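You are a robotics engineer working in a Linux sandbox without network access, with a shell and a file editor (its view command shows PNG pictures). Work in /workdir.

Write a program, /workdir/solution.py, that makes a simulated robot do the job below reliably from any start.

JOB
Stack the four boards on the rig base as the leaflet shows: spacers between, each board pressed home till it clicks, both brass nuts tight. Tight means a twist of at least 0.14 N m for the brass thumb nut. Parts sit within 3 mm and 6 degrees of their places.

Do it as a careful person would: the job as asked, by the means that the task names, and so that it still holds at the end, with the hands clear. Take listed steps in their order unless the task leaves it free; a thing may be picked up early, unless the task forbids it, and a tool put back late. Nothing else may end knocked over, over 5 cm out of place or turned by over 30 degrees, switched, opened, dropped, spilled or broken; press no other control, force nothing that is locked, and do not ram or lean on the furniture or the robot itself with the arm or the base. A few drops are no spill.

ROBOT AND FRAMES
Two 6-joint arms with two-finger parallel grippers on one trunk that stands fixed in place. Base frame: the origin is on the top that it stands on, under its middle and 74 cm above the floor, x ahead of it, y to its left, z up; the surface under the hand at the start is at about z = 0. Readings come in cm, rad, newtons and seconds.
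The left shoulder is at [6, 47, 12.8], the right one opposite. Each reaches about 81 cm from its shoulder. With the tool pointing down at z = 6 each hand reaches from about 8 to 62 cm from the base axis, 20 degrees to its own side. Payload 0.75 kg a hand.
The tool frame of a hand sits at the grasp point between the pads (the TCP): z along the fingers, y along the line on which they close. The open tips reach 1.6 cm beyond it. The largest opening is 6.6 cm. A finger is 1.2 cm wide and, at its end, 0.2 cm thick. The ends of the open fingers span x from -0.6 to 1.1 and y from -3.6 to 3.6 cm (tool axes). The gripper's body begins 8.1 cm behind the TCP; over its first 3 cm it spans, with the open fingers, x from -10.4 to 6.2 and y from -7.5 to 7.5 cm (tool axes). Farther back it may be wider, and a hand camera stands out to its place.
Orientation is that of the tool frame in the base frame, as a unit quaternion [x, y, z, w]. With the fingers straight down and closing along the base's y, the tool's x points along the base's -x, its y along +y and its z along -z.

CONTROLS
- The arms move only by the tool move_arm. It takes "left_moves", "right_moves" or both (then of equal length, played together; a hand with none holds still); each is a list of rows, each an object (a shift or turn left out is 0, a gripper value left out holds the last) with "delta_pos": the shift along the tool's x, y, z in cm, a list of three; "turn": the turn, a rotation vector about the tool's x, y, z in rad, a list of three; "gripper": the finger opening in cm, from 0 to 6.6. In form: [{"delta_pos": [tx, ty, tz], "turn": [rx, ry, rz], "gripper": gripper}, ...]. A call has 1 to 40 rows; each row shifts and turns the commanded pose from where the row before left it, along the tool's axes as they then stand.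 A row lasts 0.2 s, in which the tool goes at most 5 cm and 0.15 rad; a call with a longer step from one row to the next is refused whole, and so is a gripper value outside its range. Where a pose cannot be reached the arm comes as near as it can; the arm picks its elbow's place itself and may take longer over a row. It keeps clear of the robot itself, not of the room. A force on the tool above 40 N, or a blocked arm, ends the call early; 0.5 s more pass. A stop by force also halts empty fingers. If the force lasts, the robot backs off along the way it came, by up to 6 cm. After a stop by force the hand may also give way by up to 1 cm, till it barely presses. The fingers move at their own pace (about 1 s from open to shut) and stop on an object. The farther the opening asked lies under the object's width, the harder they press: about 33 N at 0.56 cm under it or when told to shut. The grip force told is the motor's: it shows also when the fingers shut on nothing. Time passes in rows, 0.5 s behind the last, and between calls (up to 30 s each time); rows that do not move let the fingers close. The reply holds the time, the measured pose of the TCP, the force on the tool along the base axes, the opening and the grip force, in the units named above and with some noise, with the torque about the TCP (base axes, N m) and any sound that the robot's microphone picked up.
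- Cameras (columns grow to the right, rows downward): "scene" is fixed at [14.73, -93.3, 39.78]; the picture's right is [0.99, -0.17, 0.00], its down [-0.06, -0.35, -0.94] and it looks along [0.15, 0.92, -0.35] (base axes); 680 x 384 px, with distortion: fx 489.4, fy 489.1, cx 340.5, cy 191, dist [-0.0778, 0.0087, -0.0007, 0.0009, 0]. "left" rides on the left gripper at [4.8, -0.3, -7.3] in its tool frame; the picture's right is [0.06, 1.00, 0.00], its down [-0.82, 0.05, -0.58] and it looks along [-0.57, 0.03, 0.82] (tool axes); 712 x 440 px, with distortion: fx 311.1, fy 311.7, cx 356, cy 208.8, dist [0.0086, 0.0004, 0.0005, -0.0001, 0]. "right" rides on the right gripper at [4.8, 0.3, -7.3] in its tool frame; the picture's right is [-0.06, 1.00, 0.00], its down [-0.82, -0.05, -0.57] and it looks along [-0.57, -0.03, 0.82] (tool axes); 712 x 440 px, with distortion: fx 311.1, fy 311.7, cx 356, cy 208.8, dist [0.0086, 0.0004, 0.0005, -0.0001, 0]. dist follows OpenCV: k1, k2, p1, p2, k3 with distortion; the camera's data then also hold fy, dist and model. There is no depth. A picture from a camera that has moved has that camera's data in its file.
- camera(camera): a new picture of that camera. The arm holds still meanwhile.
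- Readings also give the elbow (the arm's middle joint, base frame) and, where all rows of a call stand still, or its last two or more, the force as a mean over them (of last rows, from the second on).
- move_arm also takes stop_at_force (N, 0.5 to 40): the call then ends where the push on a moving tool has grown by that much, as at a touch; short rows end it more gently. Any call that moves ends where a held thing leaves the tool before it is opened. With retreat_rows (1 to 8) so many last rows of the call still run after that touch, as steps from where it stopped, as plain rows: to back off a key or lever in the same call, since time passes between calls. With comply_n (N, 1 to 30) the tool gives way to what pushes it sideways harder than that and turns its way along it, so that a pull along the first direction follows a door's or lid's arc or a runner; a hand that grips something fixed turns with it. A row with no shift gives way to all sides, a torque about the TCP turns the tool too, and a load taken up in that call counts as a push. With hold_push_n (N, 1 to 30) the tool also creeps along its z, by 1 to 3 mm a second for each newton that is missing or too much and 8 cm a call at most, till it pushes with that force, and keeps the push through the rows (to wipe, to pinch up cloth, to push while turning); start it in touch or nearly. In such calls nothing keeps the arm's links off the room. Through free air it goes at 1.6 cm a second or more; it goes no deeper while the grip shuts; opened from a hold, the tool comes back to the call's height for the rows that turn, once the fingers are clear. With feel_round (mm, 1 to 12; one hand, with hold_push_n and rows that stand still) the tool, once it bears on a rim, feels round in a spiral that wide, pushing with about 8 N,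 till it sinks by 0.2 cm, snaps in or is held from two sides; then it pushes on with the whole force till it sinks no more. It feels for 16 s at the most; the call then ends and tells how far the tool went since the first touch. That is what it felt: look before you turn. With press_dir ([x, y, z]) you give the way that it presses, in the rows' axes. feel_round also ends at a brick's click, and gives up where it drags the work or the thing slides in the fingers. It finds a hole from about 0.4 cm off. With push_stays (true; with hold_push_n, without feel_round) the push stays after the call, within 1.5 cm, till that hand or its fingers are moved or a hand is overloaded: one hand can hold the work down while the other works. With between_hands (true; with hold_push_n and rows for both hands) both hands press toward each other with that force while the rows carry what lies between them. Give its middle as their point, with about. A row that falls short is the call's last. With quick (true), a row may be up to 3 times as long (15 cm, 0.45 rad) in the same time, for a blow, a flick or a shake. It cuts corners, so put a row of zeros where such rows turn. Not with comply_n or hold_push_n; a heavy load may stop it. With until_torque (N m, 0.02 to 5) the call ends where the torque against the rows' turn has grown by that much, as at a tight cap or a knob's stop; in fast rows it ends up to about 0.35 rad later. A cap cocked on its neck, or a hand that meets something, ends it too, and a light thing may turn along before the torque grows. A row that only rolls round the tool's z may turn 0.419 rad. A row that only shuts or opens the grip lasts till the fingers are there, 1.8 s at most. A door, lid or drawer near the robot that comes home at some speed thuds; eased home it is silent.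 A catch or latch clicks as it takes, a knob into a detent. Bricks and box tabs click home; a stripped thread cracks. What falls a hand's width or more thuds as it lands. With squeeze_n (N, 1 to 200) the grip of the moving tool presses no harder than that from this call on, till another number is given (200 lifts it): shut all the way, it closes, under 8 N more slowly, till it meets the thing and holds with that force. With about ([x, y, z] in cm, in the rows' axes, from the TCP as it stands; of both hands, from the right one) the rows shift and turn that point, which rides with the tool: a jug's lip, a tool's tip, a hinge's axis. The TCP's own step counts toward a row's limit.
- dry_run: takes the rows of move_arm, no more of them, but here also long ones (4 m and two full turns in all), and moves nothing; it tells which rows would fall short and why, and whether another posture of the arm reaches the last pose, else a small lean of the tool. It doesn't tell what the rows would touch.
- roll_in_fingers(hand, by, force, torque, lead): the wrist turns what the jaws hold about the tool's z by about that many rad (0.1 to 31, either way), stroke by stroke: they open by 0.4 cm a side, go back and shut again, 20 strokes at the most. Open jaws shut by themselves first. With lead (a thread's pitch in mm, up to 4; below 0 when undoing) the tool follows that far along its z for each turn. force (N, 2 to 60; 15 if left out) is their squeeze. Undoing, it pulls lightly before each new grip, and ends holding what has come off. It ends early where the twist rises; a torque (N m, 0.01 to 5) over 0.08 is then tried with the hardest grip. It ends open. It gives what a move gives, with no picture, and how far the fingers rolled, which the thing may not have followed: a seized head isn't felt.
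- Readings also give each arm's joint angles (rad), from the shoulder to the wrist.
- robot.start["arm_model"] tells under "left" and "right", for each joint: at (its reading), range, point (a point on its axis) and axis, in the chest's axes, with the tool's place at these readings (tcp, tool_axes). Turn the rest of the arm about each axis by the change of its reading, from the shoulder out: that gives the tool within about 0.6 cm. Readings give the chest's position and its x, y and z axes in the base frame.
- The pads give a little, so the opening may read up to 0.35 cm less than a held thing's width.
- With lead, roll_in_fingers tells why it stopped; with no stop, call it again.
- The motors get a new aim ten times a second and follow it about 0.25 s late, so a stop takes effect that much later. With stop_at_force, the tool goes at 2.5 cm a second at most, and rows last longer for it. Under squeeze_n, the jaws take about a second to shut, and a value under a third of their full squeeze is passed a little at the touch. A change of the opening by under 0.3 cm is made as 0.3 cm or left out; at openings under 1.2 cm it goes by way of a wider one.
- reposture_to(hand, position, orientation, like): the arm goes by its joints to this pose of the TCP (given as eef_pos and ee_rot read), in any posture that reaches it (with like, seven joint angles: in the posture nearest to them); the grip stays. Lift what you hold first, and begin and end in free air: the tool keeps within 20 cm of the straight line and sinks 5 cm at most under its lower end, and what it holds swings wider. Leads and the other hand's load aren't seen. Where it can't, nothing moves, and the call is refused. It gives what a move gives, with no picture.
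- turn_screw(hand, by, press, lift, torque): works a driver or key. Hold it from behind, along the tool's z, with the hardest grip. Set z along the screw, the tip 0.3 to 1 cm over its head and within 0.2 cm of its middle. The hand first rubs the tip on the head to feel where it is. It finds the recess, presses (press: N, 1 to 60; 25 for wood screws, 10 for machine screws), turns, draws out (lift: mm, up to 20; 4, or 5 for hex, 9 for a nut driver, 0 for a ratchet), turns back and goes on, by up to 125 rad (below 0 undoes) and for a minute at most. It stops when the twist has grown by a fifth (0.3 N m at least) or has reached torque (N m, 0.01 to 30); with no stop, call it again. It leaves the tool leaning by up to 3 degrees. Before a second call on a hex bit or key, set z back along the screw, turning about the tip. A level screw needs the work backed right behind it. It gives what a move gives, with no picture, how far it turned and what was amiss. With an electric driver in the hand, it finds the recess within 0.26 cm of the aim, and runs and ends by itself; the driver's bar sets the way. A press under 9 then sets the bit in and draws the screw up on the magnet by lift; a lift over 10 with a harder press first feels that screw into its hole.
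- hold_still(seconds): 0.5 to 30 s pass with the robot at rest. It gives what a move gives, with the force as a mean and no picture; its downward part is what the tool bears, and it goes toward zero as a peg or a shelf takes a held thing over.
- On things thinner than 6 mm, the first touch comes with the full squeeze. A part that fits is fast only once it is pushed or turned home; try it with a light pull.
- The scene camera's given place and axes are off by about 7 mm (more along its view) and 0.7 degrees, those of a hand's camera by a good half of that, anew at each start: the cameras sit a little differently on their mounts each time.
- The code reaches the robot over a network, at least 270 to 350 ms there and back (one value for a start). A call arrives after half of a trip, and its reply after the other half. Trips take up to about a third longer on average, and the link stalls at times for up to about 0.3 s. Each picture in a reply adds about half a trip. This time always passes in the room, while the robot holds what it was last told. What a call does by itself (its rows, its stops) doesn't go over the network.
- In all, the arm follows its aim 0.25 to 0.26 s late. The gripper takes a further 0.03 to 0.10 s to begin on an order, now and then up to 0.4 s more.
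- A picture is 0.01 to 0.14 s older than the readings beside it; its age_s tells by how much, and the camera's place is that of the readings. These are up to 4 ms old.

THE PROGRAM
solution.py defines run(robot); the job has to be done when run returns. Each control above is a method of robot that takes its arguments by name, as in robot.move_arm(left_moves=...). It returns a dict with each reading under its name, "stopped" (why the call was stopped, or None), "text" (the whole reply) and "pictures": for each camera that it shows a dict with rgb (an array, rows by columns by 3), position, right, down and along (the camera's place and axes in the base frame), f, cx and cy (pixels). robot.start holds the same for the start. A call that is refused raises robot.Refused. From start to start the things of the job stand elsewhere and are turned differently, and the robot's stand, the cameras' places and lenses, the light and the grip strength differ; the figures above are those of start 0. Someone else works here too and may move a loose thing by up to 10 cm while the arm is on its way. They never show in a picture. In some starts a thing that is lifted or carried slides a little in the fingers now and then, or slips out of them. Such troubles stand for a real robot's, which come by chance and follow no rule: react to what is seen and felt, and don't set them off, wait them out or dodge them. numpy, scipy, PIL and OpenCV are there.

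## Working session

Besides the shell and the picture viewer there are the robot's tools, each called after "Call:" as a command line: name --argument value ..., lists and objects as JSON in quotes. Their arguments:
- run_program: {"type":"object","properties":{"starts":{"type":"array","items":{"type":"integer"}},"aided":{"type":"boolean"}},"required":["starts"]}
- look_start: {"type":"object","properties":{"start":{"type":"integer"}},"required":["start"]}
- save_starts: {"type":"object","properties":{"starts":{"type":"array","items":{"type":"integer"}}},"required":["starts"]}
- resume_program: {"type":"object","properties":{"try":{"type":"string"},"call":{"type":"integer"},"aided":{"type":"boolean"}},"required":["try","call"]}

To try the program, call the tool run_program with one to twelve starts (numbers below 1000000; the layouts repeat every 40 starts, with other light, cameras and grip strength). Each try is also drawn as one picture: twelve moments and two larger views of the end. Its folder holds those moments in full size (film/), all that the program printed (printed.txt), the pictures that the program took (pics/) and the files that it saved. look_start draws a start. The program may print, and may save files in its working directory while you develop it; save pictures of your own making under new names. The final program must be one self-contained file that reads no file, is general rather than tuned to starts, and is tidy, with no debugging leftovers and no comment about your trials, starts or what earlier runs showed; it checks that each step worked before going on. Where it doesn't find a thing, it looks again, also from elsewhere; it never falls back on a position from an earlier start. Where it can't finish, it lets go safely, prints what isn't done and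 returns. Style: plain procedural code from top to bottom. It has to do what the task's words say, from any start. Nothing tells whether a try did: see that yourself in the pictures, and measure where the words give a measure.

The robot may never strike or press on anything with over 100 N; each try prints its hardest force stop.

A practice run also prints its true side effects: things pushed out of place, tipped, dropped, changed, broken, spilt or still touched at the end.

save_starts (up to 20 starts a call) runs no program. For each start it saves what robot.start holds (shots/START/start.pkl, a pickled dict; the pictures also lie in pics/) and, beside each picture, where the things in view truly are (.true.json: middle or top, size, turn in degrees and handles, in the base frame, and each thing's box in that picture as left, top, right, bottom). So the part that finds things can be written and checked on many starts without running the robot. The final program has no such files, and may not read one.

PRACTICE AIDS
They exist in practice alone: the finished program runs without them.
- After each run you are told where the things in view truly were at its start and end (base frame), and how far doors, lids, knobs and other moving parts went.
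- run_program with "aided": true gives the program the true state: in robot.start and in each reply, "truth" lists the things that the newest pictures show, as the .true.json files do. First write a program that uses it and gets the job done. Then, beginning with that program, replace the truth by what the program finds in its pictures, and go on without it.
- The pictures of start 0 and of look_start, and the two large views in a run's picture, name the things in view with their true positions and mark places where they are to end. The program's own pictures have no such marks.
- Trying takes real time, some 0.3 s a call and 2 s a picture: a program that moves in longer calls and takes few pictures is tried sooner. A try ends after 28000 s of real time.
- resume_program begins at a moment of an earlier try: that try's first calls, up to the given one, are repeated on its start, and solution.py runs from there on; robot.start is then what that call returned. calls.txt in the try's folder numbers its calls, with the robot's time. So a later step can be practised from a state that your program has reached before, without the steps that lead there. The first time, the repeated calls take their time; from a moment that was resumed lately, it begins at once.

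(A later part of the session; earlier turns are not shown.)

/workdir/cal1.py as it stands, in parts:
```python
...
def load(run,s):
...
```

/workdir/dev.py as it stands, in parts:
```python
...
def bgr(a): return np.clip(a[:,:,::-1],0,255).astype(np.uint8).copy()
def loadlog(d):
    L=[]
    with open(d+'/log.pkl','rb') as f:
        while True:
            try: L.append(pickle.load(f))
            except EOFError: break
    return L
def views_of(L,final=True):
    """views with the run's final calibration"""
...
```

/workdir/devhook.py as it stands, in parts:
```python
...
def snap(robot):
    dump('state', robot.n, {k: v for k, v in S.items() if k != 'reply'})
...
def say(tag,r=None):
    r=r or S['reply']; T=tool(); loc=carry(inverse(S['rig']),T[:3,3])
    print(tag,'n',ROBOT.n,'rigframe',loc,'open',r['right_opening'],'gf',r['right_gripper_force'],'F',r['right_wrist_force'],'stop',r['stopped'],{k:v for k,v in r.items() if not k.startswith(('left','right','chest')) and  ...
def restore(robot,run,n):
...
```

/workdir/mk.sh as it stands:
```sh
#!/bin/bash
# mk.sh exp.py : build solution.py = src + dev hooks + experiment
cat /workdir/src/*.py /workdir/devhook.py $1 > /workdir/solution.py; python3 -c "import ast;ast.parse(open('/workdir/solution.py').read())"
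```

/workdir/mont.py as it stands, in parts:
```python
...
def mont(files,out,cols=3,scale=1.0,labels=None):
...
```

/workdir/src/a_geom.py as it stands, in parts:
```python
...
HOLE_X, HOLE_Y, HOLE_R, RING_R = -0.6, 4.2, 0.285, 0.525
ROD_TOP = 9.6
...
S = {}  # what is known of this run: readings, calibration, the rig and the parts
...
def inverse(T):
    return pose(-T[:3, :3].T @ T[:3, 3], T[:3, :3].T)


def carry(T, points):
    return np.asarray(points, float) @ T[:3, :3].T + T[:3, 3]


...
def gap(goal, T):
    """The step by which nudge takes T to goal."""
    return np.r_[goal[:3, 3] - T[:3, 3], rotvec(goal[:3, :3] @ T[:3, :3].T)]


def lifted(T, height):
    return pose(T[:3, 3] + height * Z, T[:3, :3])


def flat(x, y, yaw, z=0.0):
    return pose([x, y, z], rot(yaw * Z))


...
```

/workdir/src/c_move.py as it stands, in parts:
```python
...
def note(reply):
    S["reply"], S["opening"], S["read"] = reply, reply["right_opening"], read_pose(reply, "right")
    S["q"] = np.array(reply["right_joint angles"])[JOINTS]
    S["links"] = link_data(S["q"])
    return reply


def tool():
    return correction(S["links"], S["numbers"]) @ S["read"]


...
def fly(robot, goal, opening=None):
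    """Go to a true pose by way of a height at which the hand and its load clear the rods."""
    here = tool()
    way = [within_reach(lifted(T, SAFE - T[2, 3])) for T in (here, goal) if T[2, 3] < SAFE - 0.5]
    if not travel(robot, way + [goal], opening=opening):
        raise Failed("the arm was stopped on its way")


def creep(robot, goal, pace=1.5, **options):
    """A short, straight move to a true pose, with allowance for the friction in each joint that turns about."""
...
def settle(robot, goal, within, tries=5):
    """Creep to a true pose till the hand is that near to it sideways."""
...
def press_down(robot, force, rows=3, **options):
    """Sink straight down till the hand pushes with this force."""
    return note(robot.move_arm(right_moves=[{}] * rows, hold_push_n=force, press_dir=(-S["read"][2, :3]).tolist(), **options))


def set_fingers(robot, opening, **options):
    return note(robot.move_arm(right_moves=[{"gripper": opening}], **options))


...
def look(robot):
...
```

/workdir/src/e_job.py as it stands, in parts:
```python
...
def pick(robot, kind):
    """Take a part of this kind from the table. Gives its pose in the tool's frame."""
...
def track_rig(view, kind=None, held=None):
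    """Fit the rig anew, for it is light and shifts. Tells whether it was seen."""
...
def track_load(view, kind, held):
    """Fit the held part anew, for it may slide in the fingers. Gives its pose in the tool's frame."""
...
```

View /workdir/runs/011_start0/film.png

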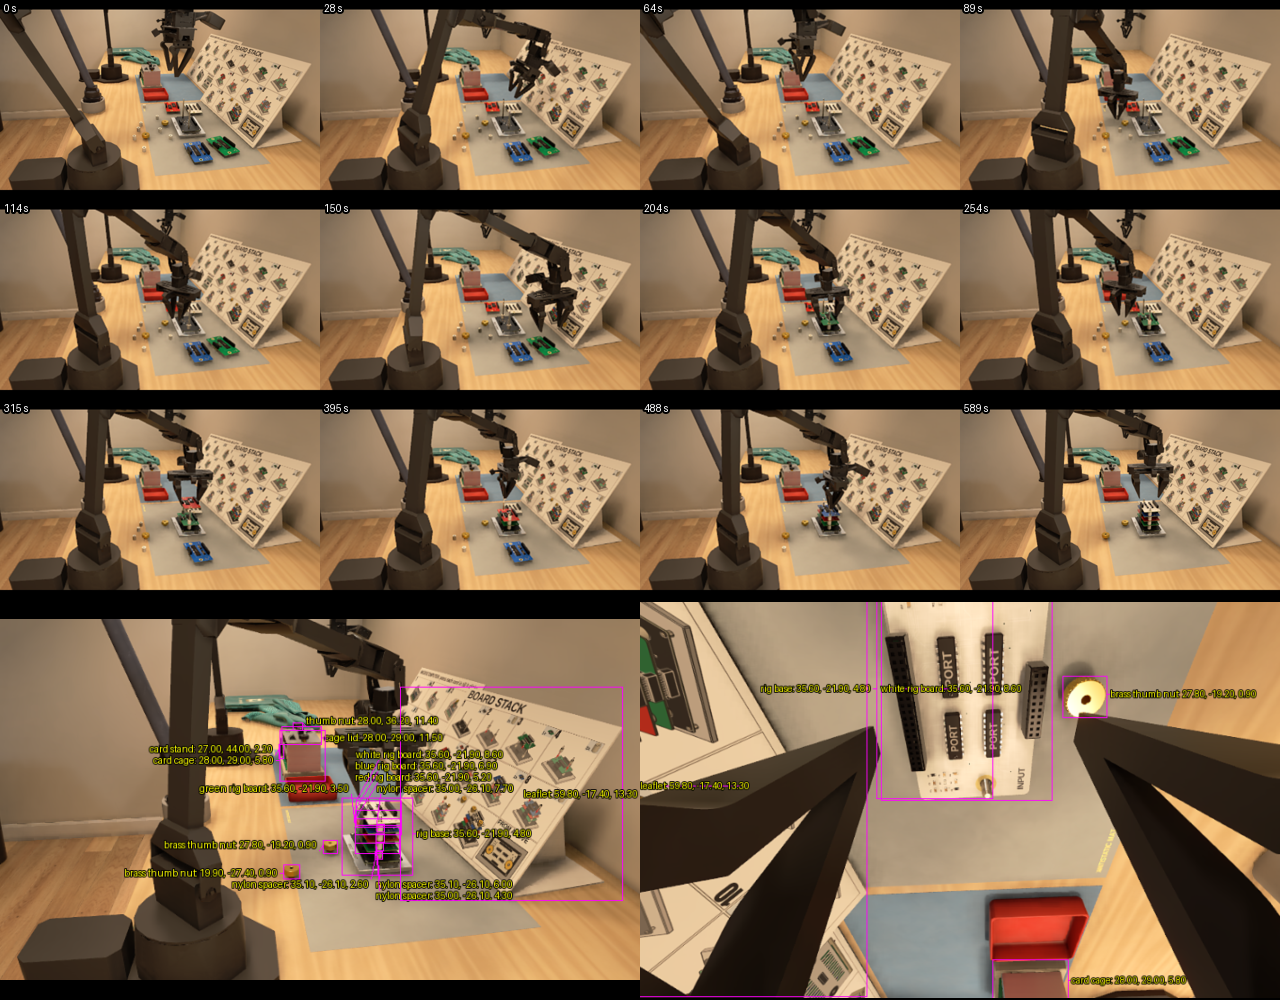

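```bash
cd /workdir; grep -n "press\|feel\|heard" runs/011_start0/printed.txt | cut -c1-220; python3 - <<'E'
from dev import *
L=loadlog('runs/011_start0')
for e in L:
    if e[0]=='call' and e[4].get('heard'): print(e[1],e[2],{k:v for k,v in e[3].items() if k!='right_moves'},e[4]['heard'])
for t in [e for e in L if e[0]=='call' and e[4].get('truth')][-1][4]['truth']: print(t)
import json
for s in (0,1,2,3,4,5):
    import glob
    f=glob.glob(f'shots/{s}/pics/*scene*.true.json')[0]
    print(s,sorted(set(t['name'] for t in json.load(open(f))['things'])))
E
cat mont.py zoom.py
```

```text
21:feel n 111 rigframe [-0.12  0.48  4.73] open 5.51 gf 32.9 F [-1.9, -1.8, -1.2] stop stopped in row 3 (right hand): it sank and bears again, or is held from two sides; the commanded pose is now the measured one {'the r
23:press 8 n 115 rigframe [0.09 0.52 4.83] open 5.51 gf 33.0 F [-4.9, 0.0, 9.8] stop None {}
26:press 15 n 117 rigframe [0.09 0.53 4.76] open 5.51 gf 32.9 F [-5.0, -2.5, 17.2] stop None {}
29:press 25 n 119 rigframe [0.1  0.54 4.66] open 5.51 gf 32.4 F [-10.4, -5.3, 27.9] stop None {}
53:press 8 n 194 rigframe [-0.01  0.35  6.37] open 5.51 gf 32.4 F [-0.5, 2.4, 13.7] stop None {}
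56:press 15 n 196 rigframe [-0.06  0.4   6.26] open 5.51 gf 33.5 F [-1.6, 2.3, 17.3] stop None {'heard': 'snap, snap'}
59:press 25 n 198 rigframe [-0.07  0.43  6.18] open 5.54 gf 32.7 F [-5.9, -2.8, 28.7] stop None {}
74:feel n 246 rigframe [-0.4   4.32  7.35] open 1.04 gf 33.0 F [-1.3, -1.4, 0.7] stop stopped in row 3 (right hand): it sank and bears again, or is held from two sides; the commanded pose is now the measured one {'the ri
84:press 8 n 271 rigframe [-0.05  0.3   7.91] open 5.51 gf 32.8 F [-1.1, 2.5, 13.3] stop None {}
87:press 15 n 273 rigframe [-0.05  0.3   7.91] open 5.51 gf 32.8 F [-1.4, 1.6, 16.8] stop None {}
90:press 25 n 275 rigframe [-0.06  0.29  7.9 ] open 5.51 gf 32.9 F [-3.9, -1.0, 26.7] stop None {}
113:press 8 n 365 rigframe [-0.04  0.36  9.86] open 5.51 gf 33.6 F [-2.8, -0.6, 8.2] stop None {}
116:press 15 n 367 rigframe [-0.06  0.4   9.68] open 5.51 gf 32.9 F [-1.3, -0.3, 17.2] stop None {'heard': 'snap, snap'}
119:press 25 n 369 rigframe [-0.06  0.4   9.67] open 5.51 gf 32.3 F [-3.3, -2.4, 27.7] stop None {}
196 move_arm {'hold_push_n': 15, 'press_dir': [0.04277106203094993, 0.016098444097287206, 0.9989551923636971]} snap, snap
367 move_arm {'hold_push_n': 15, 'press_dir': [0.04696876577076245, 0.01751235428440087, 0.9987428360140507]} snap, snap
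{'name': 'nylon spacer', 'centre': [35.1, -26.1, 6.0], 'size': [1.1, 1.1, 1.5], 'yaw': 179.0, 'tilt': 0, 'foot_top_z': [5.2, 6.7]}
{'name': 'nylon spacer', 'centre': [35.0, -17.7, 4.3], 'size': [1.1, 1.1, 1.5], 'yaw': -166.0, 'tilt': 0, 'foot_top_z': [3.5, 5.0]}
{'name': 'nylon spacer', 'centre': [35.1, -26.1, 2.6], 'size': [1.1, 1.1, 1.5], 'yaw': -120.0, 'tilt': 0, 'foot_top_z': [1.9, 3.4]}
{'name': 'nylon spacer', 'centre': [35.0, -26.1, 7.7], 'size': [1.1, 1.1, 1.5], 'yaw': -161.0, 'tilt': 0, 'foot_top_z': [6.9, 8.4]}
{'name': 'nylon spacer', 'centre': [35.0, -17.7, 6.0], 'size': [1.1, 1.1, 1.5], 'yaw': -180.0, 'tilt': 0, 'foot_top_z': [5.2, 6.7]}
{'name': 'nylon spacer', 'centre': [35.0, -26.1, 4.3], 'size': [1.1, 1.1, 1.5], 'yaw': -112.0, 'tilt': 0, 'foot_top_z': [3.5, 5.0]}
{'name': 'nylon spacer', 'centre': [35.0, -17.8, 2.6], 'size': [1.1, 1.1, 1.5], 'yaw': -44.0, 'tilt': 0, 'foot_top_z': [1.9, 3.4]}
{'name': 'nylon spacer', 'centre': [35.0, -17.7, 7.7], 'size': [1.1, 1.1, 1.5], 'yaw': 114.0, 'tilt': 0, 'foot_top_z': [6.9, 8.4]}
{'name': 'green rig board', 'centre': [35.6, -21.9, 3.5], 'size': [10.0, 5.6, 2.3], 'yaw': -90.0, 'tilt': 0, 'foot_top_z': [2.4, 4.6]}
{'name': 'red rig board', 'centre': [35.6, -21.9, 5.2], 'size': [10.0, 5.6, 2.3], 'yaw': -90.0, 'tilt': 0, 'foot_top_z': [4.1, 6.3]}
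{'name': 'blue rig board', 'centre': [35.6, -21.9, 6.9], 'size': [10.0, 5.6, 2.3], 'yaw': -90.0, 'tilt': 0, 'foot_top_z': [5.8, 8.0]}
{'name': 'white rig board', 'centre': [35.6, -21.9, 8.6], 'size': [10.0, 5.6, 2.3], 'yaw': -90.0, 'tilt': 0, 'foot_top_z': [7.4, 9.7]}
{'name': 'brass thumb nut', 'centre': [27.8, -19.2, 0.9], 'size': [2.3, 2.3, 1.7], 'yaw': -92.0, 'tilt': 0, 'foot_top_z': [0.0, 1.7]}
{'name': 'brass thumb nut', 'centre': [19.9, -27.4, 0.9], 'size': [2.3, 2.3, 1.7], 'yaw': -171.0, 'tilt': 0, 'foot_top_z': [0.0, 1.7]}
{'name': 'rig base', 'centre': [35.6, -21.9, 4.8], 'size': [14.0, 9.4, 9.6], 'yaw': -90.0, 'tilt': 0, 'foot_top_z': [0.0, 9.6]}
{'name': 'thumb nut', 'centre': [28.0, 36.2, 11.4], 'size': [2.3, 2.3, 1.7], 'yaw': -90.0, 'tilt': 0, 'foot_top_z': [10.5, 12.2]}
0 ['blue rig board', 'brass thumb nut', 'cage lid', 'green rig board', 'nylon spacer', 'red rig board', 'thumb nut', 'white rig board']
1 ['blue rig board', 'brass thumb nut', 'green rig board', 'nylon spacer', 'red rig board', 'red tray', 'thumb nut', 'white rig board']
2 ['blue rig board', 'brass thumb nut', 'green rig board', 'nylon spacer', 'red rig board', 'red tray', 'thumb nut', 'white rig board']
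3 ['black cartridge', 'blue rig board', 'brass thumb nut', 'cage lid', 'card cage', 'card stand', 'green rig board', 'leaflet', 'nylon spacer', 'red rig board', 'rig base', 'thumb nut', 'white rig board']
4 ['blue rig board', 'brass thumb nut', 'card stand', 'green rig board', 'nylon spacer', 'red rig board', 'thumb nut', 'white rig board']
5 ['blue rig board', 'brass thumb nut', 'cage lid', 'card cage', 'green rig board', 'nylon spacer', 'red rig board', 'thumb nut', 'white rig board']
import sys,cv2,numpy as np
def mont(files,out,cols=3,scale=1.0,labels=None):
    ims=[cv2.imread(f) if isinstance(f,str) else f for f in files]
    ims=[cv2.resize(i,None,fx=scale,fy=scale,interpolation=cv2.INTER_CUBIC if scale>1 else cv2.INTER_AREA) for i in ims]
    h=max(i.shape[0] for i in ims);w=max(i.shape[1] for i in ims)
    rows=(len(ims)+cols-1)//cols
    M=np.zeros((rows*h,cols*w,3),np.uint8)
    for k,i in enumerate(ims):
        i=i.copy()
        l=labels[k] if labels else (files[k][-30:] if isinstance(files[k],str) else str(k))
        cv2.putText(i,l,(3,14),0,0.45,(255,0,255),1)
        M[k//cols*h:k//cols*h+i.shape[0],k%cols*w:k%cols*w+i.shape[1]]=i
    cv2.imwrite(out,M)
if __name__=='__main__':
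    mont(sys.argv[4:],sys.argv[1],int(sys.argv[2]),float(sys.argv[3]))
import cv2,numpy as np
def zoom(im,x0,y0,w,h,s=4,grid=20,gamma=1.0):
    c=np.zeros((h,w,3),np.uint8); H,W=im.shape[:2]
    xa,ya,xb,yb=max(x0,0),max(y0,0),min(x0+w,W),min(y0+h,H)
    c[ya-y0:yb-y0,xa-x0:xb-x0]=im[ya:yb,xa:xb]
    c=((c/255.)**gamma*255).astype(np.uint8)
    c=cv2.resize(c,None,fx=s,fy=s,interpolation=cv2.INTER_CUBIC)
    if grid:
        for x in range((x0+grid-1)//grid*grid,x0+w,grid):
            X=int((x-x0+.5)*s); cv2.line(c,(X,0),(X,8),(0,255,255),1); cv2.putText(c,str(x),(X-10,30),0,.35,(0,255,255))
        for y in range((y0+grid-1)//grid*grid,y0+h,grid):
            Y=int((y-y0+.5)*s); cv2.line(c,(0,Y),(8,Y),(0,255,255),1); cv2.putText(c,str(y),(10,Y+4),0,.35,(0,255,255))
    return c
```

```bash
cd /workdir; sed -n '15,33p;48,62p;78,93p' runs/011_start0/printed.txt | cut -c1-330; python3 - <<'E'
from dev import *
L=loadlog('runs/011_start0')
for e in L:
    if e[0]=='call' and e[4].get('truth') and 105<=e[1]<=200:
        g=[(t['name'][:5],t['centre'],t['tilt'],t['yaw']) for t in e[4]['truth'] if t['name'] in('green rig board','rig base','red rig board') and t['centre'][2]>2]
        if e[2]=='camera': print(e[1],g)
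print([e[4]['text'] for e in L if e[0]=='call' and e[1]==196][0])
E
```

```text
True (np.float64(0.9754601226993865), 159, array([ 0.03,  0.  ,  0.01, -0.  ,  0.  , -0.  ]))
picked n 97 rigframe [  7.23 -14.29   4.48] open 5.51 gf 33.1 F [-1.0, -0.3, -4.7] stop None {}
False (np.float64(0.3023255813953488), 13, array([ 0.14,  0.  ,  0.  , -0.  , -0.  ,  0.04])) (np.float64(0.8082191780821918), 59, array([-0.19, -0.07, -0.03,  0.  ,  0.  , -0.  ]))
 (np.float64(0.3023255813953488), 13, array([ 0.14,  0.  ,  0.  , -0.  , -0.  ,  0.04])) (np.float64(0.8767123287671232), 64, array([-0.04,  0.  ,  0.01, -0.01,  0.  , -0.  ])) held [ 0.24 -0.06  0.8 ]
aligned [ 0.03 -0.54  0.16 -0.28 -0.12  0.03]
down [-2.89 -0.73 -0.39 -0.34  0.77  0.03] [-0.1, -1.5, 13.0]
feel n 111 rigframe [-0.12  0.48  4.73] open 5.51 gf 32.9 F [-1.9, -1.8, -1.2] stop stopped in row 3 (right hand): it sank and bears again, or is held from two sides; the commanded pose is now the measured one {'the right tool went since the first touch': [-0.35, 0.16, -5.87], 'stopped in row 3 (right hand)': 'it sank and bears 
low [ -0.71  -1.63 -13.33  -0.22   0.09  -0.13]
press 8 n 115 rigframe [0.09 0.52 4.83] open 5.51 gf 33.0 F [-4.9, 0.0, 9.8] stop None {}
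[-1.6  -2.77 -4.12 -0.23 -0.07 -0.14]
(np.float64(0.7945205479452054), 58, array([ 0.03,  0.  , -0.02,  0.01, -0.  ,  0.  ])) [([35.7, -21.9, 4.0], [2.8, 5.1], 1)]
press 15 n 117 rigframe [0.09 0.53 4.76] open 5.51 gf 32.9 F [-5.0, -2.5, 17.2] stop None {}
[-1.6  -2.9  -3.39 -0.48  0.01 -0.15]
(np.float64(0.821917808219178), 60, array([ 0.02,  0.  , -0.02,  0.  ,  0.01,  0.  ])) [([35.6, -21.9, 3.9], [2.8, 5.1], 0)]
press 25 n 119 rigframe [0.1  0.54 4.66] open 5.51 gf 32.4 F [-10.4, -5.3, 27.9] stop None {}
[-1.66 -3.01 -2.34 -0.72  0.25 -0.15]
(np.float64(0.8493150684931506), 62, array([ 0.05,  0.  , -0.12, -0.  ,  0.02,  0.  ])) [([35.6, -21.9, 3.9], [2.8, 5.0], 0)]
True (np.float64(0.963855421686747), 80, array([ 0.07,  0.03, -0.  , -0.  , -0.  ,  0.  ]))
picked n 130 rigframe [-7.34 -6.74  4.63] open 1.09 gf 33.1 F [0.2, -0.6, -5.5] stop None {}
False (0.0, 0, array([0., 0., 0., 0., 0., 0.])) (np.float64(0.8493150684931506), 62, array([-0.16, -0.06,  0.04, -0.  ,  0.01, -0.  ]))
 (0.0, 0, array([0., 0., 0., 0., 0., 0.])) (np.float64(0.8493150684931506), 62, array([-0.,  0., -0.,  0.,  0., -0.])) held [ 0.23 -0.06  0.92]
aligned [ 0.02 -0.04 -0.2  -0.15  0.01  0.18]
down [ 0.44 -1.54  5.    0.18  0.34 -0.32] [-1.3, -0.5, 1.9]
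low [  0.31  -1.51 -10.4   -0.43   0.07  -0.3 ]
press 8 n 194 rigframe [-0.01  0.35  6.37] open 5.51 gf 32.4 F [-0.5, 2.4, 13.7] stop None {}
[-0.48 -1.24 -1.75 -0.67  0.15 -0.15]
(np.float64(0.821917808219178), 60, array([ 0.08, -0.01, -0.02,  0.01, -0.01,  0.  ])) [([35.6, -22.0, 5.4], [4.2, 6.6], 1)]
press 15 n 196 rigframe [-0.06  0.4   6.26] open 5.51 gf 33.5 F [-1.6, 2.3, 17.3] stop None {'heard': 'snap, snap'}
[ 0.02 -1.77 -0.64 -0.75  0.23 -0.08]
(np.float64(0.8356164383561644), 61, array([ 0.06, -0.  , -0.01,  0.  ,  0.01,  0.  ])) [([35.6, -22.0, 5.2], [4.1, 6.4], 0)]
press 25 n 198 rigframe [-0.07  0.43  6.18] open 5.54 gf 32.7 F [-5.9, -2.8, 28.7] stop None {}
[ 0.04 -1.99  0.18 -1.07  0.23 -0.08]
(np.float64(0.821917808219178), 60, array([ 0.07, -0.  , -0.01,  0.  ,  0.01,  0.  ])) [([35.6, -22.0, 5.2], [4.1, 6.3], 0)]
True (np.float64(1.0), 43, array([-0.02, -0.01,  0.04,  0.  ,  0.  ,  0.  ]))
picked n 259 rigframe [ -1.57 -16.46   4.49] open 5.51 gf 32.7 F [0.3, 1.3, -5.1] stop None {}
False (0.0, 0, array([0., 0., 0., 0., 0., 0.])) (np.float64(0.863013698630137), 63, array([-0.17, -0.06,  0.  , -0.  ,  0.  ,  0.  ]))
 (0.0, 0, array([0., 0., 0., 0., 0., 0.])) (np.float64(0.8767123287671232), 64, array([-0.,  0., -0.,  0.,  0., -0.])) held [ 0.17 -0.06  0.85]
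aligned [-0.02  0.12 -0.49  0.25 -0.18 -0.19]
down [-0.04 -1.12  5.06 -0.07 -0.01  0.43] [0.6, 1.1, 2.8]
low [-0.05 -1.2  -9.99 -0.33  0.22 -0.23]
press 8 n 271 rigframe [-0.05  0.3   7.91] open 5.51 gf 32.8 F [-1.1, 2.5, 13.3] stop None {}
[-0.13 -1.41 -1.24 -0.49  0.38 -0.25]
(np.float64(0.8356164383561644), 61, array([ 0.01, -0.  , -0.  ,  0.  , -0.  , -0.  ])) [([35.6, -22.0, 7.0], [5.8, 8.2], 1)]
press 15 n 273 rigframe [-0.05  0.3   7.91] open 5.51 gf 32.8 F [-1.4, 1.6, 16.8] stop None {}
[-0.13 -1.41 -1.23 -0.57  0.46 -0.25]
(np.float64(0.8493150684931506), 62, array([ 0.,  0.,  0.,  0.,  0., -0.])) [([35.6, -22.0, 7.0], [5.8, 8.2], 1)]
press 25 n 275 rigframe [-0.06  0.29  7.9 ] open 5.51 gf 32.9 F [-3.9, -1.0, 26.7] stop None {}
[-0.03 -1.33 -1.09 -0.89  0.78 -0.25]
(np.float64(0.8356164383561644), 61, array([ 0.02,  0.  , -0.01,  0.  , -0.  , -0.  ])) [([35.6, -22.0, 7.0], [5.8, 8.3], 1)]
True (np.float64(0.9512195121951219), 39, array([0.01, 0.  , 0.02, 0.  , 0.  , 0.  ]))
108 [('green', [35.5, -22.2, 10.0], 1, -90.0), ('rig b', [35.5, -22.0, 4.8], 0, -90.0)]
110 [('green', [35.8, -22.1, 9.7], 1, -90.0), ('rig b', [35.5, -22.0, 4.8], 0, -90.0)]
112 [('green', [35.5, -22.0, 3.9], 3, -90.0), ('rig b', [35.5, -22.0, 4.8], 0, -90.0)]
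114 [('green', [35.6, -22.0, 4.9], 1, -90.0), ('rig b', [35.5, -22.0, 4.8], 0, -90.0)]
116 [('green', [35.7, -21.9, 4.0], 1, -90.0), ('rig b', [35.6, -22.0, 4.8], 0, -90.0)]
118 [('green', [35.6, -21.9, 3.9], 0, -90.0), ('rig b', [35.6, -22.0, 4.8], 0, -90.0)]
120 [('green', [35.6, -21.9, 3.9], 0, -90.0), ('rig b', [35.6, -22.0, 4.8], 0, -90.0)]
123 [('green', [35.6, -21.9, 3.6], 0, -90.0), ('rig b', [35.6, -22.0, 4.8], 0, -90.0)]
125 [('green', [35.6, -21.9, 3.6], 0, -90.0), ('rig b', [35.6, -22.0, 4.8], 0, -90.0)]
132 [('green', [35.6, -21.9, 3.6], 0, -90.0), ('rig b', [35.6, -22.0, 4.8], 0, -90.0)]
136 [('green', [35.6, -21.9, 3.6], 0, -90.0), ('rig b', [35.6, -22.0, 4.8], 0, -90.0)]
138 [('green', [35.6, -21.9, 3.6], 0, -90.0), ('rig b', [35.6, -22.0, 4.8], 0, -90.0)]
140 [('green', [35.6, -21.9, 3.6], 0, -90.0), ('rig b', [35.6, -22.0, 4.8], 0, -90.0)]
143 [('green', [35.6, -21.9, 3.6], 0, -90.0), ('rig b', [35.6, -22.0, 4.8], 0, -90.0)]
145 [('green', [35.6, -21.9, 3.6], 0, -90.0), ('rig b', [35.6, -22.0, 4.8], 0, -90.0)]
147 [('green', [35.6, -21.9, 3.6], 0, -90.0), ('rig b', [35.6, -22.0, 4.8], 0, -90.0)]
155 [('green', [35.6, -21.9, 3.6], 0, -90.0), ('rig b', [35.6, -22.0, 4.8], 0, -90.0)]
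162 [('green', [35.6, -21.9, 3.6], 0, -90.0), ('rig b', [35.6, -22.0, 4.8], 0, -90.0)]
164 [('green', [35.6, -21.9, 3.6], 0, -90.0), ('rig b', [35.6, -22.0, 4.8], 0, -90.0)]
166 [('green', [35.6, -21.9, 3.6], 0, -90.0), ('rig b', [35.6, -22.0, 4.8], 0, -90.0)]
169 [('green', [35.6, -22.0, 3.6], 0, -90.0), ('rig b', [35.6, -22.0, 4.8], 0, -90.0)]
171 [('green', [35.6, -22.0, 3.6], 0, -90.0), ('rig b', [35.6, -22.0, 4.8], 0, -90.0)]
182 [('green', [35.6, -22.0, 3.6], 0, -90.0), ('red r', [23.9, -21.9, 13.8], 2, -90.0), ('rig b', [35.6, -22.0, 4.8], 0, -90.0)]
184 [('green', [35.6, -22.0, 3.6], 0, -90.0), ('red r', [35.8, -22.1, 11.6], 1, -90.0), ('rig b', [35.6, -22.0, 4.8], 0, -90.0)]
189 [('green', [35.6, -22.0, 3.6], 0, -90.0), ('red r', [35.6, -22.2, 10.0], 1, -90.0), ('rig b', [35.6, -22.0, 4.8], 0, -90.0)]
191 [('green', [35.6, -22.0, 3.6], 0, -90.0), ('red r', [35.6, -22.0, 9.2], 1, -90.0), ('rig b', [35.6, -22.0, 4.8], 0, -90.0)]
193 [('green', [35.6, -22.0, 3.6], 0, -90.0), ('red r', [35.6, -22.0, 6.2], 1, -90.0), ('rig b', [35.6, -22.0, 4.8], 0, -90.0)]
195 [('green', [35.6, -22.0, 3.6], 0, -90.0), ('red r', [35.6, -22.0, 5.4], 1, -90.0), ('rig b', [35.6, -22.0, 4.8], 0, -90.0)]
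197 [('green', [35.6, -22.0, 3.5], 0, -90.0), ('red r', [35.6, -22.0, 5.2], 0, -90.0), ('rig b', [35.6, -22.0, 4.8], 0, -90.0)]
199 [('green', [35.6, -22.0, 3.5], 0, -90.0), ('red r', [35.6, -22.0, 5.2], 0, -90.0), ('rig b', [35.6, -22.0, 4.8], 0, -90.0)]
clock: 325.3
left_eef_pos: [39.61, 47.12, 25.85]
left_ee_rot: [0.001, 1.0, -0.001, -0.01]
left_wrist_force: [-0.3, 0.4, 0.5]
left_mean force: [0.17, -0.39, 0.06]
left_ft_torque: [0.01, 0.0, 0.01]
left_opening: 6.6
left_gripper_force: 0.1
left_joint angles: [-0.005, -0.059, 0.0, 1.541, 0.002, 1.682, -0.007]
left_elbow: [10.21, 47.0, 43.09]
right_eef_pos: [35.47, -21.32, 6.23]
right_ee_rot: [-0.692, 0.722, 0.009, 0.022]
right_wrist_force: [-1.6, 2.3, 17.3]
right_mean force: [-1.64, 1.57, 16.21]
right_ft_torque: [-0.56, 0.52, -0.03]
right_opening: 5.51
right_gripper_force: 33.5
right_joint angles: [0.705, 0.211, 0.0, 1.873, 0.026, 1.014, -0.838]
right_elbow: [15.21, -39.19, 40.91]
right joints allow a turn about the tool's z of: [3.84, -2.094]
chest position: [0.01, -0.0, 12.8]
chest axes: [[1.0, 0.0, 0.0002], [0.0, 1.0, -0.0001], [-0.0002, 0.0001, 1.0]]
heard: snap, snap
```

```bash
cd /workdir; cat > exp/e5.py <<'E'
def P(*a): print(*a,flush=True)
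def tr(robot):
    P('   truth',[(t['name'][:5],t['centre'],t['tilt'],t['yaw'],{k:v for k,v in t.items() if k not in('name','centre','tilt','yaw','size','foot_top_z','box')}) for t in robot.truth if t['name'] in('brass thumb nut','rig base')])
def nut(robot,s):
    S['tag']='pick'; held=pick(robot,'nut'); say('picked')
    target=flat(HOLE_X,s*HOLE_Y,0,ROD_TOP)
    goal=lambda h: S['rig']@lifted(target,h)@inverse(held)
    S['tag']='above'
    fly(robot,goal(1.5)); v=look(robot); held=track_load(v,'nut',held); P(track_rig(v,'nut',held),S['rigfit'],S['loadfit'],'held',held[:3,3])
    creep(robot,goal(.8)); settle(robot,goal(.35),.05); P('aligned',gap(goal(.35),tool())*[10,10,10,57,57,57]); look(robot); tr(robot); snap(robot)
    press_down(robot,3); say('press'); P(gap(goal(0),tool())*[10,10,10,57,57,57]); look(robot); tr(robot); snap(robot)
    for k in range(4):
        r=note(robot.roll_in_fingers(hand='right',by=6.28 if k==0 else 25,lead=0.8,force=15,torque=0.2)); say('roll'); P(r['text'][-600:]); P(gap(goal(0),tool())*[10,10,10,57,57,57]); look(robot); tr(robot)
        if r['stopped']: break
    set_fingers(robot,4); creep(robot,goal(2.5),2.5); look(robot); tr(robot); snap(robot)
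def run(robot):
    robot=restore(robot,'011_start0',373)
    nut(robot,-1)
E
./mk.sh exp/e5.py
```

```text
(no output)
```

Call:
resume_program --try "011_start0" --call 373 --aided true

```text
start 0: the program ran to its end; ended at 902 s after 30 calls; force stops 0; side effects: none; picture: runs/012_start0/film.png
truly, at the start (base frame, cm): nylon spacer middle [17.9, -22.2, 0.8], turned -118.0 degrees; nylon spacer middle [25.3, -23.9, 0.8], turned -116.0 degrees; nylon spacer middle [25.8, -13.7, 0.8], turned -59.0 degrees; nylon spacer middle [16.2, -27.7, 0.8], turned -119.0 degrees; nylon spacer middle [19.0, -18.4, 0.8], turned -109.0 degrees; nylon spacer middle [28.0, -29.1, 0.8], turned -72.0 degrees; nylon spacer middle [21.8, -1.8, 0.8], turned 18.0 degrees; nylon spacer middle [18.7, -34.9, 0.8], turned 158.0 degrees; green rig board middle [42.8, -36.8, 1.1], turned -76.0 degrees; red rig board middle [33.4, -4.6, 1.1], turned -94.0 degrees; blue rig board middle [34.1, -38.7, 1.1], turned -86.0 degrees; white rig board middle [41.9, -7.4, 1.1], turned -92.0 degrees; brass thumb nut middle [27.8, -19.2, 0.9], turned -92.0 degrees; brass thumb nut middle [19.9, -27.4, 0.9], turned -171.0 degrees; thumb nut middle [28.0, 36.2, 11.4], turned -90.0 degrees; cage lid middle [28.0, 29.0, 11.5], turned -90.0 degrees
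truly, at the end (base frame, cm): nylon spacer middle [35.8, -27.1, 6.0], turned -112.0 degrees; nylon spacer middle [27.8, -25.1, 4.3], turned -89.0 degrees; nylon spacer middle [35.8, -27.1, 2.6], turned -31.0 degrees; nylon spacer middle [35.8, -27.1, 7.7], turned -58.0 degrees; nylon spacer middle [27.7, -25.1, 6.0], turned -103.0 degrees; nylon spacer middle [35.8, -27.1, 4.3], turned -35.0 degrees; nylon spacer middle [27.7, -25.1, 2.6], turned 32.0 degrees; nylon spacer middle [27.7, -25.1, 7.7], turned 179.0 degrees; green rig board middle [31.9, -25.5, 3.5], turned -14.0 degrees; red rig board middle [31.9, -25.5, 5.2], turned -14.0 degrees; blue rig board middle [31.9, -25.5, 6.9], turned -14.0 degrees; white rig board middle [31.9, -25.5, 8.6], turned -14.0 degrees; brass thumb nut middle [35.8, -27.1, 9.9], turned 174.0 degrees; brass thumb nut middle [19.9, -27.4, 0.9], turned -171.0 degrees; rig base middle [31.9, -25.5, 4.8], turned -14.0 degrees; thumb nut middle [28.0, 36.2, 11.4], turned -90.0 degrees
26]
right_ft_torque: [0.02, 0.08, 0.06]
right_opening: 6.55
right_gripper_force: 0.0
right_joint angles: [0.604, 0.058, 0.0, 1.901, 0.056, 1.159, 2.777]
right_elbow: [12.3, -42.6, 42.4]
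chest position: [0.01, -0.0, 12.8]
chest axes: [[1.0, 0.0, 0.0], [0.0, 1.0, 0.0], [0.0, 0.0, 1.0]]
fingers rolled: 0.052
strokes: 3
[ -0.03  -1.68   5.31   0.8   -3.21 122.78]
   truth [('brass', [35.0, -26.2, 9.9], 0, 98.0, {}), ('brass', [19.9, -27.4, 0.9], 0, -171.0, {}), ('rig b', [35.6, -22.0, 4.8], 0, -90.0, {})]
roll n 397 rigframe [-0.09 -4.28 10.96] open 6.58 gf 0.1 F [-0.7, -1.5, 2.3] stop None {'fingers rolled': 0.052, 'strokes': 3}
eft_gripper_force: 0.1
left_joint angles: [-0.005, -0.059, 0.0, 1.541, 0.002, 1.682, -0.007]
left_elbow: [10.21, 47.01, 43.11]
right_eef_pos: [35.52, -25.99, 10.94]
right_ee_rot: [0.95, 0.309, -0.004, -0.04]
right_wrist_force: [-0.7, -1.5, 2.3]
right_mean force: [-0.5, -0.45, 1.44]
right_ft_torque: [-0.04, -0.01, 0.09]
right_opening: 6.58
right_gripper_force: 0.1
right_joint angles: [0.576, 0.075, 0.0, 1.887, 0.086, 1.168, 3.054]
right_elbow: [12.89, -42.49, 42.3]
chest position: [0.01, -0.0, 12.8]
chest axes: [[1.0, 0.0, 0.0], [0.0, 1.0, 0.0], [0.0, 0.0, 1.0]]
fingers rolled: 0.052
strokes: 3
[ -5.17   0.68   7.3    2.43  -5.2  140.72]
   truth [('brass', [35.0, -26.2, 9.9], 0, 95.0, {}), ('brass', [19.9, -27.4, 0.9], 0, -171.0, {}), ('rig b', [35.6, -22.0, 4.8], 0, -90.0, {})]
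roll n 399 rigframe [ 0.29 -4.03 10.82] open 4.89 gf 15.9 F [5.4, 0.8, 2.0] stop the grip shut on nothing {'fingers rolled': 0.017, 'strokes': 1}
oint angles: [-0.005, -0.059, 0.0, 1.541, 0.002, 1.682, -0.007]
left_elbow: [10.21, 47.01, 43.11]
right_eef_pos: [35.9, -25.74, 10.79]
right_ee_rot: [0.642, 0.766, 0.014, -0.035]
right_wrist_force: [5.4, 0.8, 2.0]
right_mean force: [4.41, 0.6, 2.25]
right_ft_torque: [0.02, 0.0, -0.08]
right_opening: 4.89
right_gripper_force: 15.9
right_joint angles: [0.576, 0.096, 0.0, 1.864, 0.082, 1.176, 1.941]
right_elbow: [13.4, -42.22, 42.12]
chest position: [0.01, -0.0, 12.8]
chest axes: [[1.0, 0.0, 0.0], [0.0, 1.0, 0.0], [0.0, 0.0, 1.0]]
fingers rolled: 0.017
strokes: 1
stopped: the grip shut on nothing
[-8.97 -1.76  8.75  0.2  -4.5  77.07]
   truth [('brass', [34.7, -26.3, 9.9], 0, 93.0, {}), ('brass', [19.9, -27.4, 0.9], 0, -171.0, {}), ('rig b', [35.4, -22.1, 4.8], 0, -92.0, {})]
   truth [('brass', [35.8, -27.1, 9.9], 0, 174.0, {}), ('brass', [19.9, -27.4, 0.9], 0, -171.0, {}), ('rig b', [31.9, -25.5, 4.8], 0, -14.0, {})]
```

```bash
cd /workdir; grep -v "^left\|^chest\|^right_\|^eft\|^oint" runs/012_start0/printed.txt | cut -c1-260; python3 - <<'E'
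from dev import *
L=loadlog('runs/012_start0')
V=views_of(L)
mont([bgr(v['rgb']) for v in V],'tmp/a.png',3,0.7,[f"{v['n']} {v['tag']}" for v in V])
for e in L:
    if e[0]=='call' and e[2]=='roll_in_fingers': print(e[1],e[3],e[4]['clock'],e[4]['right_opening'],e[4]['right_joint angles'],e[4]['right_ft_torque'])
E
```

```text
picked n 384 rigframe [-7.7   2.88  4.71] open 2.34 gf 32.6 F [1.0, 0.1, -6.4] stop None {}
True (np.float64(0.953125), 61, array([ 0.05,  0.  ,  0.03, -0.  , -0.  ,  0.  ])) (np.float64(0.375), 18, array([-0.07, -0.06, -0.  , -0.  ,  0.  ,  0.  ])) held [-0.01  0.    2.09]
aligned [-0.09  0.09 -0.34  0.07  0.3   0.06]
   truth [('brass', [35.1, -26.2, 10.9], 0, -121.0, {}), ('brass', [19.9, -27.4, 0.9], 0, -171.0, {}), ('rig b', [35.6, -21.9, 4.8], 0, -90.0, {})]
press n 391 rigframe [-0.61 -4.19 11.84] open 2.34 gf 33.3 F [4.7, 2.3, 0.9] stop None {}
[ 0.   -0.21 -1.41 -0.04  0.53 -0.06]
   truth [('brass', [35.1, -26.2, 10.6], 1, -121.0, {}), ('brass', [19.9, -27.4, 0.9], 0, -171.0, {}), ('rig b', [35.6, -21.9, 4.8], 0, -90.0, {})]
roll n 393 rigframe [-0.66 -4.13 11.54] open 6.58 gf 0.1 F [-0.9, -1.1, 1.9] stop None {'fingers rolled': 2.094, 'strokes': 4}

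fingers rolled: 2.094
strokes: 4
[  0.47  -0.81   1.6   -1.24  -1.31 109.88]
   truth [('brass', [35.0, -26.2, 9.9], 0, 101.0, {}), ('brass', [19.9, -27.4, 0.9], 0, -171.0, {}), ('rig b', [35.6, -21.9, 4.8], 0, -90.0, {})]
roll n 395 rigframe [-0.61 -4.04 11.16] open 6.55 gf 0.0 F [1.7, 1.0, 0.1] stop None {'fingers rolled': 0.052, 'strokes': 3}
: 6.6
fingers rolled: 0.052
strokes: 3
[ -0.03  -1.68   5.31   0.8   -3.21 122.78]
   truth [('brass', [35.0, -26.2, 9.9], 0, 98.0, {}), ('brass', [19.9, -27.4, 0.9], 0, -171.0, {}), ('rig b', [35.6, -22.0, 4.8], 0, -90.0, {})]
roll n 397 rigframe [-0.09 -4.28 10.96] open 6.58 gf 0.1 F [-0.7, -1.5, 2.3] stop None {'fingers rolled': 0.052, 'strokes': 3}
fingers rolled: 0.052
strokes: 3
[ -5.17   0.68   7.3    2.43  -5.2  140.72]
   truth [('brass', [35.0, -26.2, 9.9], 0, 95.0, {}), ('brass', [19.9, -27.4, 0.9], 0, -171.0, {}), ('rig b', [35.6, -22.0, 4.8], 0, -90.0, {})]
roll n 399 rigframe [ 0.29 -4.03 10.82] open 4.89 gf 15.9 F [5.4, 0.8, 2.0] stop the grip shut on nothing {'fingers rolled': 0.017, 'strokes': 1}
fingers rolled: 0.017
strokes: 1
stopped: the grip shut on nothing
[-8.97 -1.76  8.75  0.2  -4.5  77.07]
   truth [('brass', [34.7, -26.3, 9.9], 0, 93.0, {}), ('brass', [19.9, -27.4, 0.9], 0, -171.0, {}), ('rig b', [35.4, -22.1, 4.8], 0, -92.0, {})]
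   truth [('brass', [35.8, -27.1, 9.9], 0, 174.0, {}), ('brass', [19.9, -27.4, 0.9], 0, -171.0, {}), ('rig b', [31.9, -25.5, 4.8], 0, -14.0, {})]
393 {'hand': 'right', 'by': 6.28, 'lead': 0.8, 'force': 15, 'torque': 0.2} 687.2 6.58 [0.618, 0.035, 0.0, 1.915, 0.03, 1.143, 2.574] [0.0, 0.0, 0.11]
395 {'hand': 'right', 'by': 25, 'lead': 0.8, 'force': 15, 'torque': 0.2} 755.7 6.55 [0.604, 0.058, 0.0, 1.901, 0.056, 1.159, 2.777] [0.02, 0.08, 0.06]
397 {'hand': 'right', 'by': 25, 'lead': 0.8, 'force': 15, 'torque': 0.2} 831.1 6.58 [0.576, 0.075, 0.0, 1.887, 0.086, 1.168, 3.054] [-0.04, -0.01, 0.09]
399 {'hand': 'right', 'by': 25, 'lead': 0.8, 'force': 15, 'torque': 0.2} 890.1 4.89 [0.576, 0.096, 0.0, 1.864, 0.082, 1.176, 1.941] [0.02, 0.0, -0.08]
```

View /workdir/tmp/a.png

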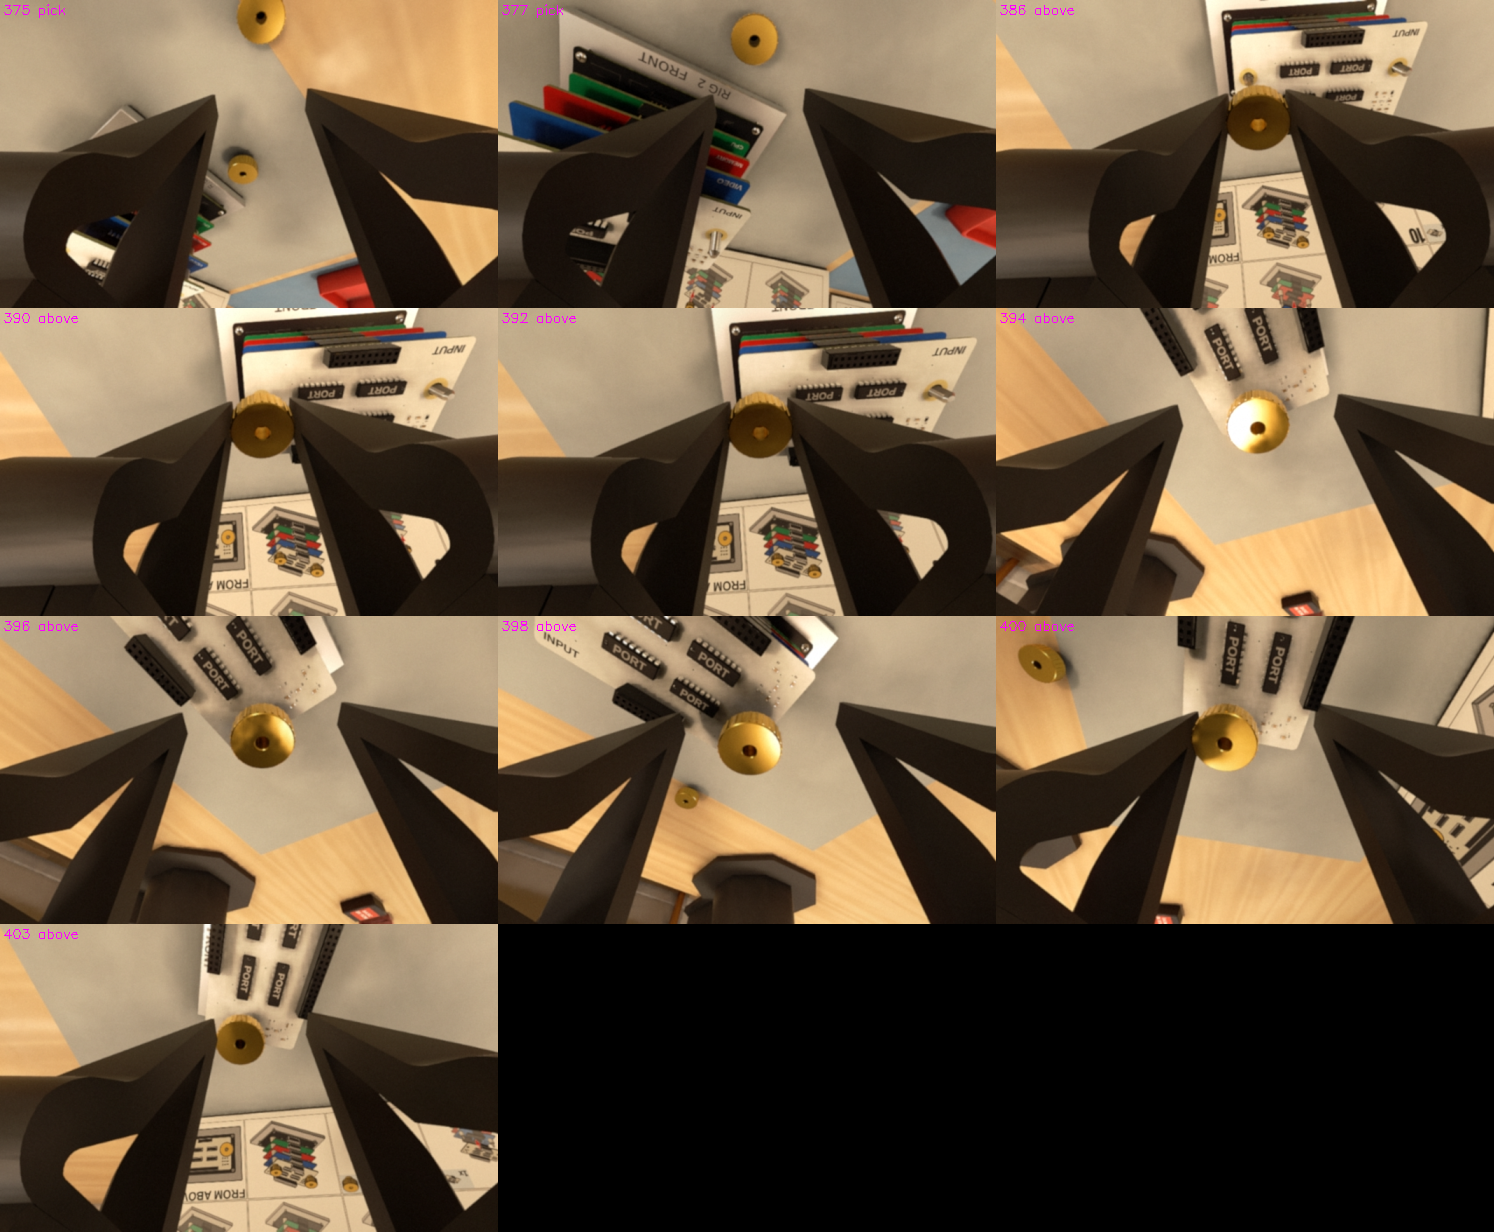

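```bash
cd /workdir; python3 - <<'E'
from dev import *
L=loadlog('runs/012_start0')
S.update([e for e in L if e[0]=='state'][-1][2])
print(S['arm']['range']); print(np.array(S['arm']['axis']),np.array(S['arm']['point']),S['arm']['tcp'],S['arm']['tool_axes'],S['arm']['at'])
for e in L:
    if e[0]=='call' and 'right_eef_pos' in e[4] and e[1]>=386: print(e[1],e[2],e[4]['clock'],e[4]['right_joint angles'],e[4].get('right joints allow a turn about the tool\'s z of'),e[4]['right_ft_torque'],e[4]['right_wrist_force'])
E
cat > exp/e6.py <<'E'
def P(*a): print(*a,flush=True)
def tr(robot):
    P('   truth',[(t['name'][:5],t['centre'],t['tilt'],t['yaw']) for t in robot.truth if t['name'] in('brass thumb nut','rig base') and t['centre'][2]>3])
def st(tag):
    r=S['reply']; P(tag,'n',ROBOT.n,'t',r['clock'],'nutframe',carry(inverse(S['rig']@flat(HOLE_X,-HOLE_Y,0)),tool()[:3,3]),'tilt',tool()[:2,2]*57,'j6',S['q'][5],'open',S['opening'],'F',r['right_wrist_force'],'T',r['right_ft_torque'],r['stopped'],r.get('heard'))
def roll(by):
    n=int(abs(by)/.4)+1
    return [{'turn':[0,0,by/n]}]*n
def run(robot):
    robot=restore(robot,'012_start0',392)
    st('begin')
    press_down(robot,4,8); st('press'); look(robot); tr(robot); snap(robot)
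    note(robot.move_arm(right_moves=roll(2.7-S['q'][5]),hold_push_n=3,until_torque=.2)); st('roll'); look(robot); tr(robot); snap(robot)
    for k in range(7):
        set_fingers(robot,3.3); st('open'); look(robot); tr(robot)
        note(robot.move_arm(right_moves=roll(-2.6-S['q'][5]))); st('back')
        set_fingers(robot,0); st('shut')
        r=note(robot.move_arm(right_moves=roll(2.7-S['q'][5]),hold_push_n=3,until_torque=.2)); st('roll'); look(robot); tr(robot); snap(robot)
        if r['stopped']: break
E
./mk.sh exp/e6.py
```

```text
[[-3.05433, 3.05433], [-1.81514, 1.22173], [0.0, 0.0], [0.03491, 3.10669], [-3.05433, 3.05433], [-1.8326, 2.19911], [-3.05433, 3.05433]]
[[ 0.    0.    1.  ]
 [-0.39  0.92  0.  ]
 [ 0.    0.    0.  ]
 [-0.39  0.92  0.  ]
 [ 0.91  0.38  0.13]
 [-0.39  0.92  0.  ]
 [-0.01 -0.01 -1.  ]] [[  6.   -47.    -4.8 ]
 [  6.   -47.     0.  ]
 [  6.   -47.     0.  ]
 [ -0.68 -49.81  29.72]
 [ 17.6  -42.13  32.35]
 [ 26.74 -38.29  33.66]
 [ 26.58 -38.35  23.19]] [26.45, -38.41, 13.69] [[-0.9999, -0.0038, 0.0142], [-0.0039, 1.0, -0.0059], [-0.0142, -0.0059, -0.9999]] [0.39759, -0.43511, 0.0, 1.87413, 0.00035, 1.7188, 0.39305]
387 move_arm 611.0 [0.628, 0.044, 0.0, 1.881, 0.007, 1.196, 0.668] [2.269, -3.665] [-0.02, 0.14, 0.08] [1.0, -0.1, 1.9]
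388 move_arm 612.3 [0.62, 0.044, 0.0, 1.885, 0.019, 1.183, 0.654] [2.269, -3.665] [-0.09, 0.07, -0.08] [6.3, 5.0, 0.9]
389 move_arm 613.5 [0.625, 0.038, 0.0, 1.892, 0.01, 1.178, 0.661] [2.269, -3.665] [-0.03, 0.12, 0.02] [7.6, 3.7, -0.7]
391 move_arm 615.5 [0.627, 0.037, 0.0, 1.901, 0.009, 1.164, 0.661] [2.269, -3.665] [-0.03, 0.15, 0.02] [4.7, 2.3, 0.9]
393 roll_in_fingers 687.2 [0.618, 0.035, 0.0, 1.915, 0.03, 1.143, 2.574] None [0.0, 0.0, 0.11] [-0.9, -1.1, 1.9]
395 roll_in_fingers 755.7 [0.604, 0.058, 0.0, 1.901, 0.056, 1.159, 2.777] None [0.02, 0.08, 0.06] [1.7, 1.0, 0.1]
397 roll_in_fingers 831.1 [0.576, 0.075, 0.0, 1.887, 0.086, 1.168, 3.054] None [-0.04, -0.01, 0.09] [-0.7, -1.5, 2.3]
399 roll_in_fingers 890.1 [0.576, 0.096, 0.0, 1.864, 0.082, 1.176, 1.941] None [0.02, 0.0, -0.08] [5.4, 0.8, 2.0]
401 move_arm 896.9 [0.574, 0.094, 0.0, 1.866, 0.086, 1.175, 1.939] [1.047, -4.887] [-0.08, 0.03, -0.02] [1.8, 1.6, 2.4]
402 move_arm 901.5 [0.627, 0.04, 0.0, 1.834, 0.023, 1.272, 0.646] [2.269, -3.665] [0.12, -0.04, -0.13] [0.9, 0.3, -4.3]
```

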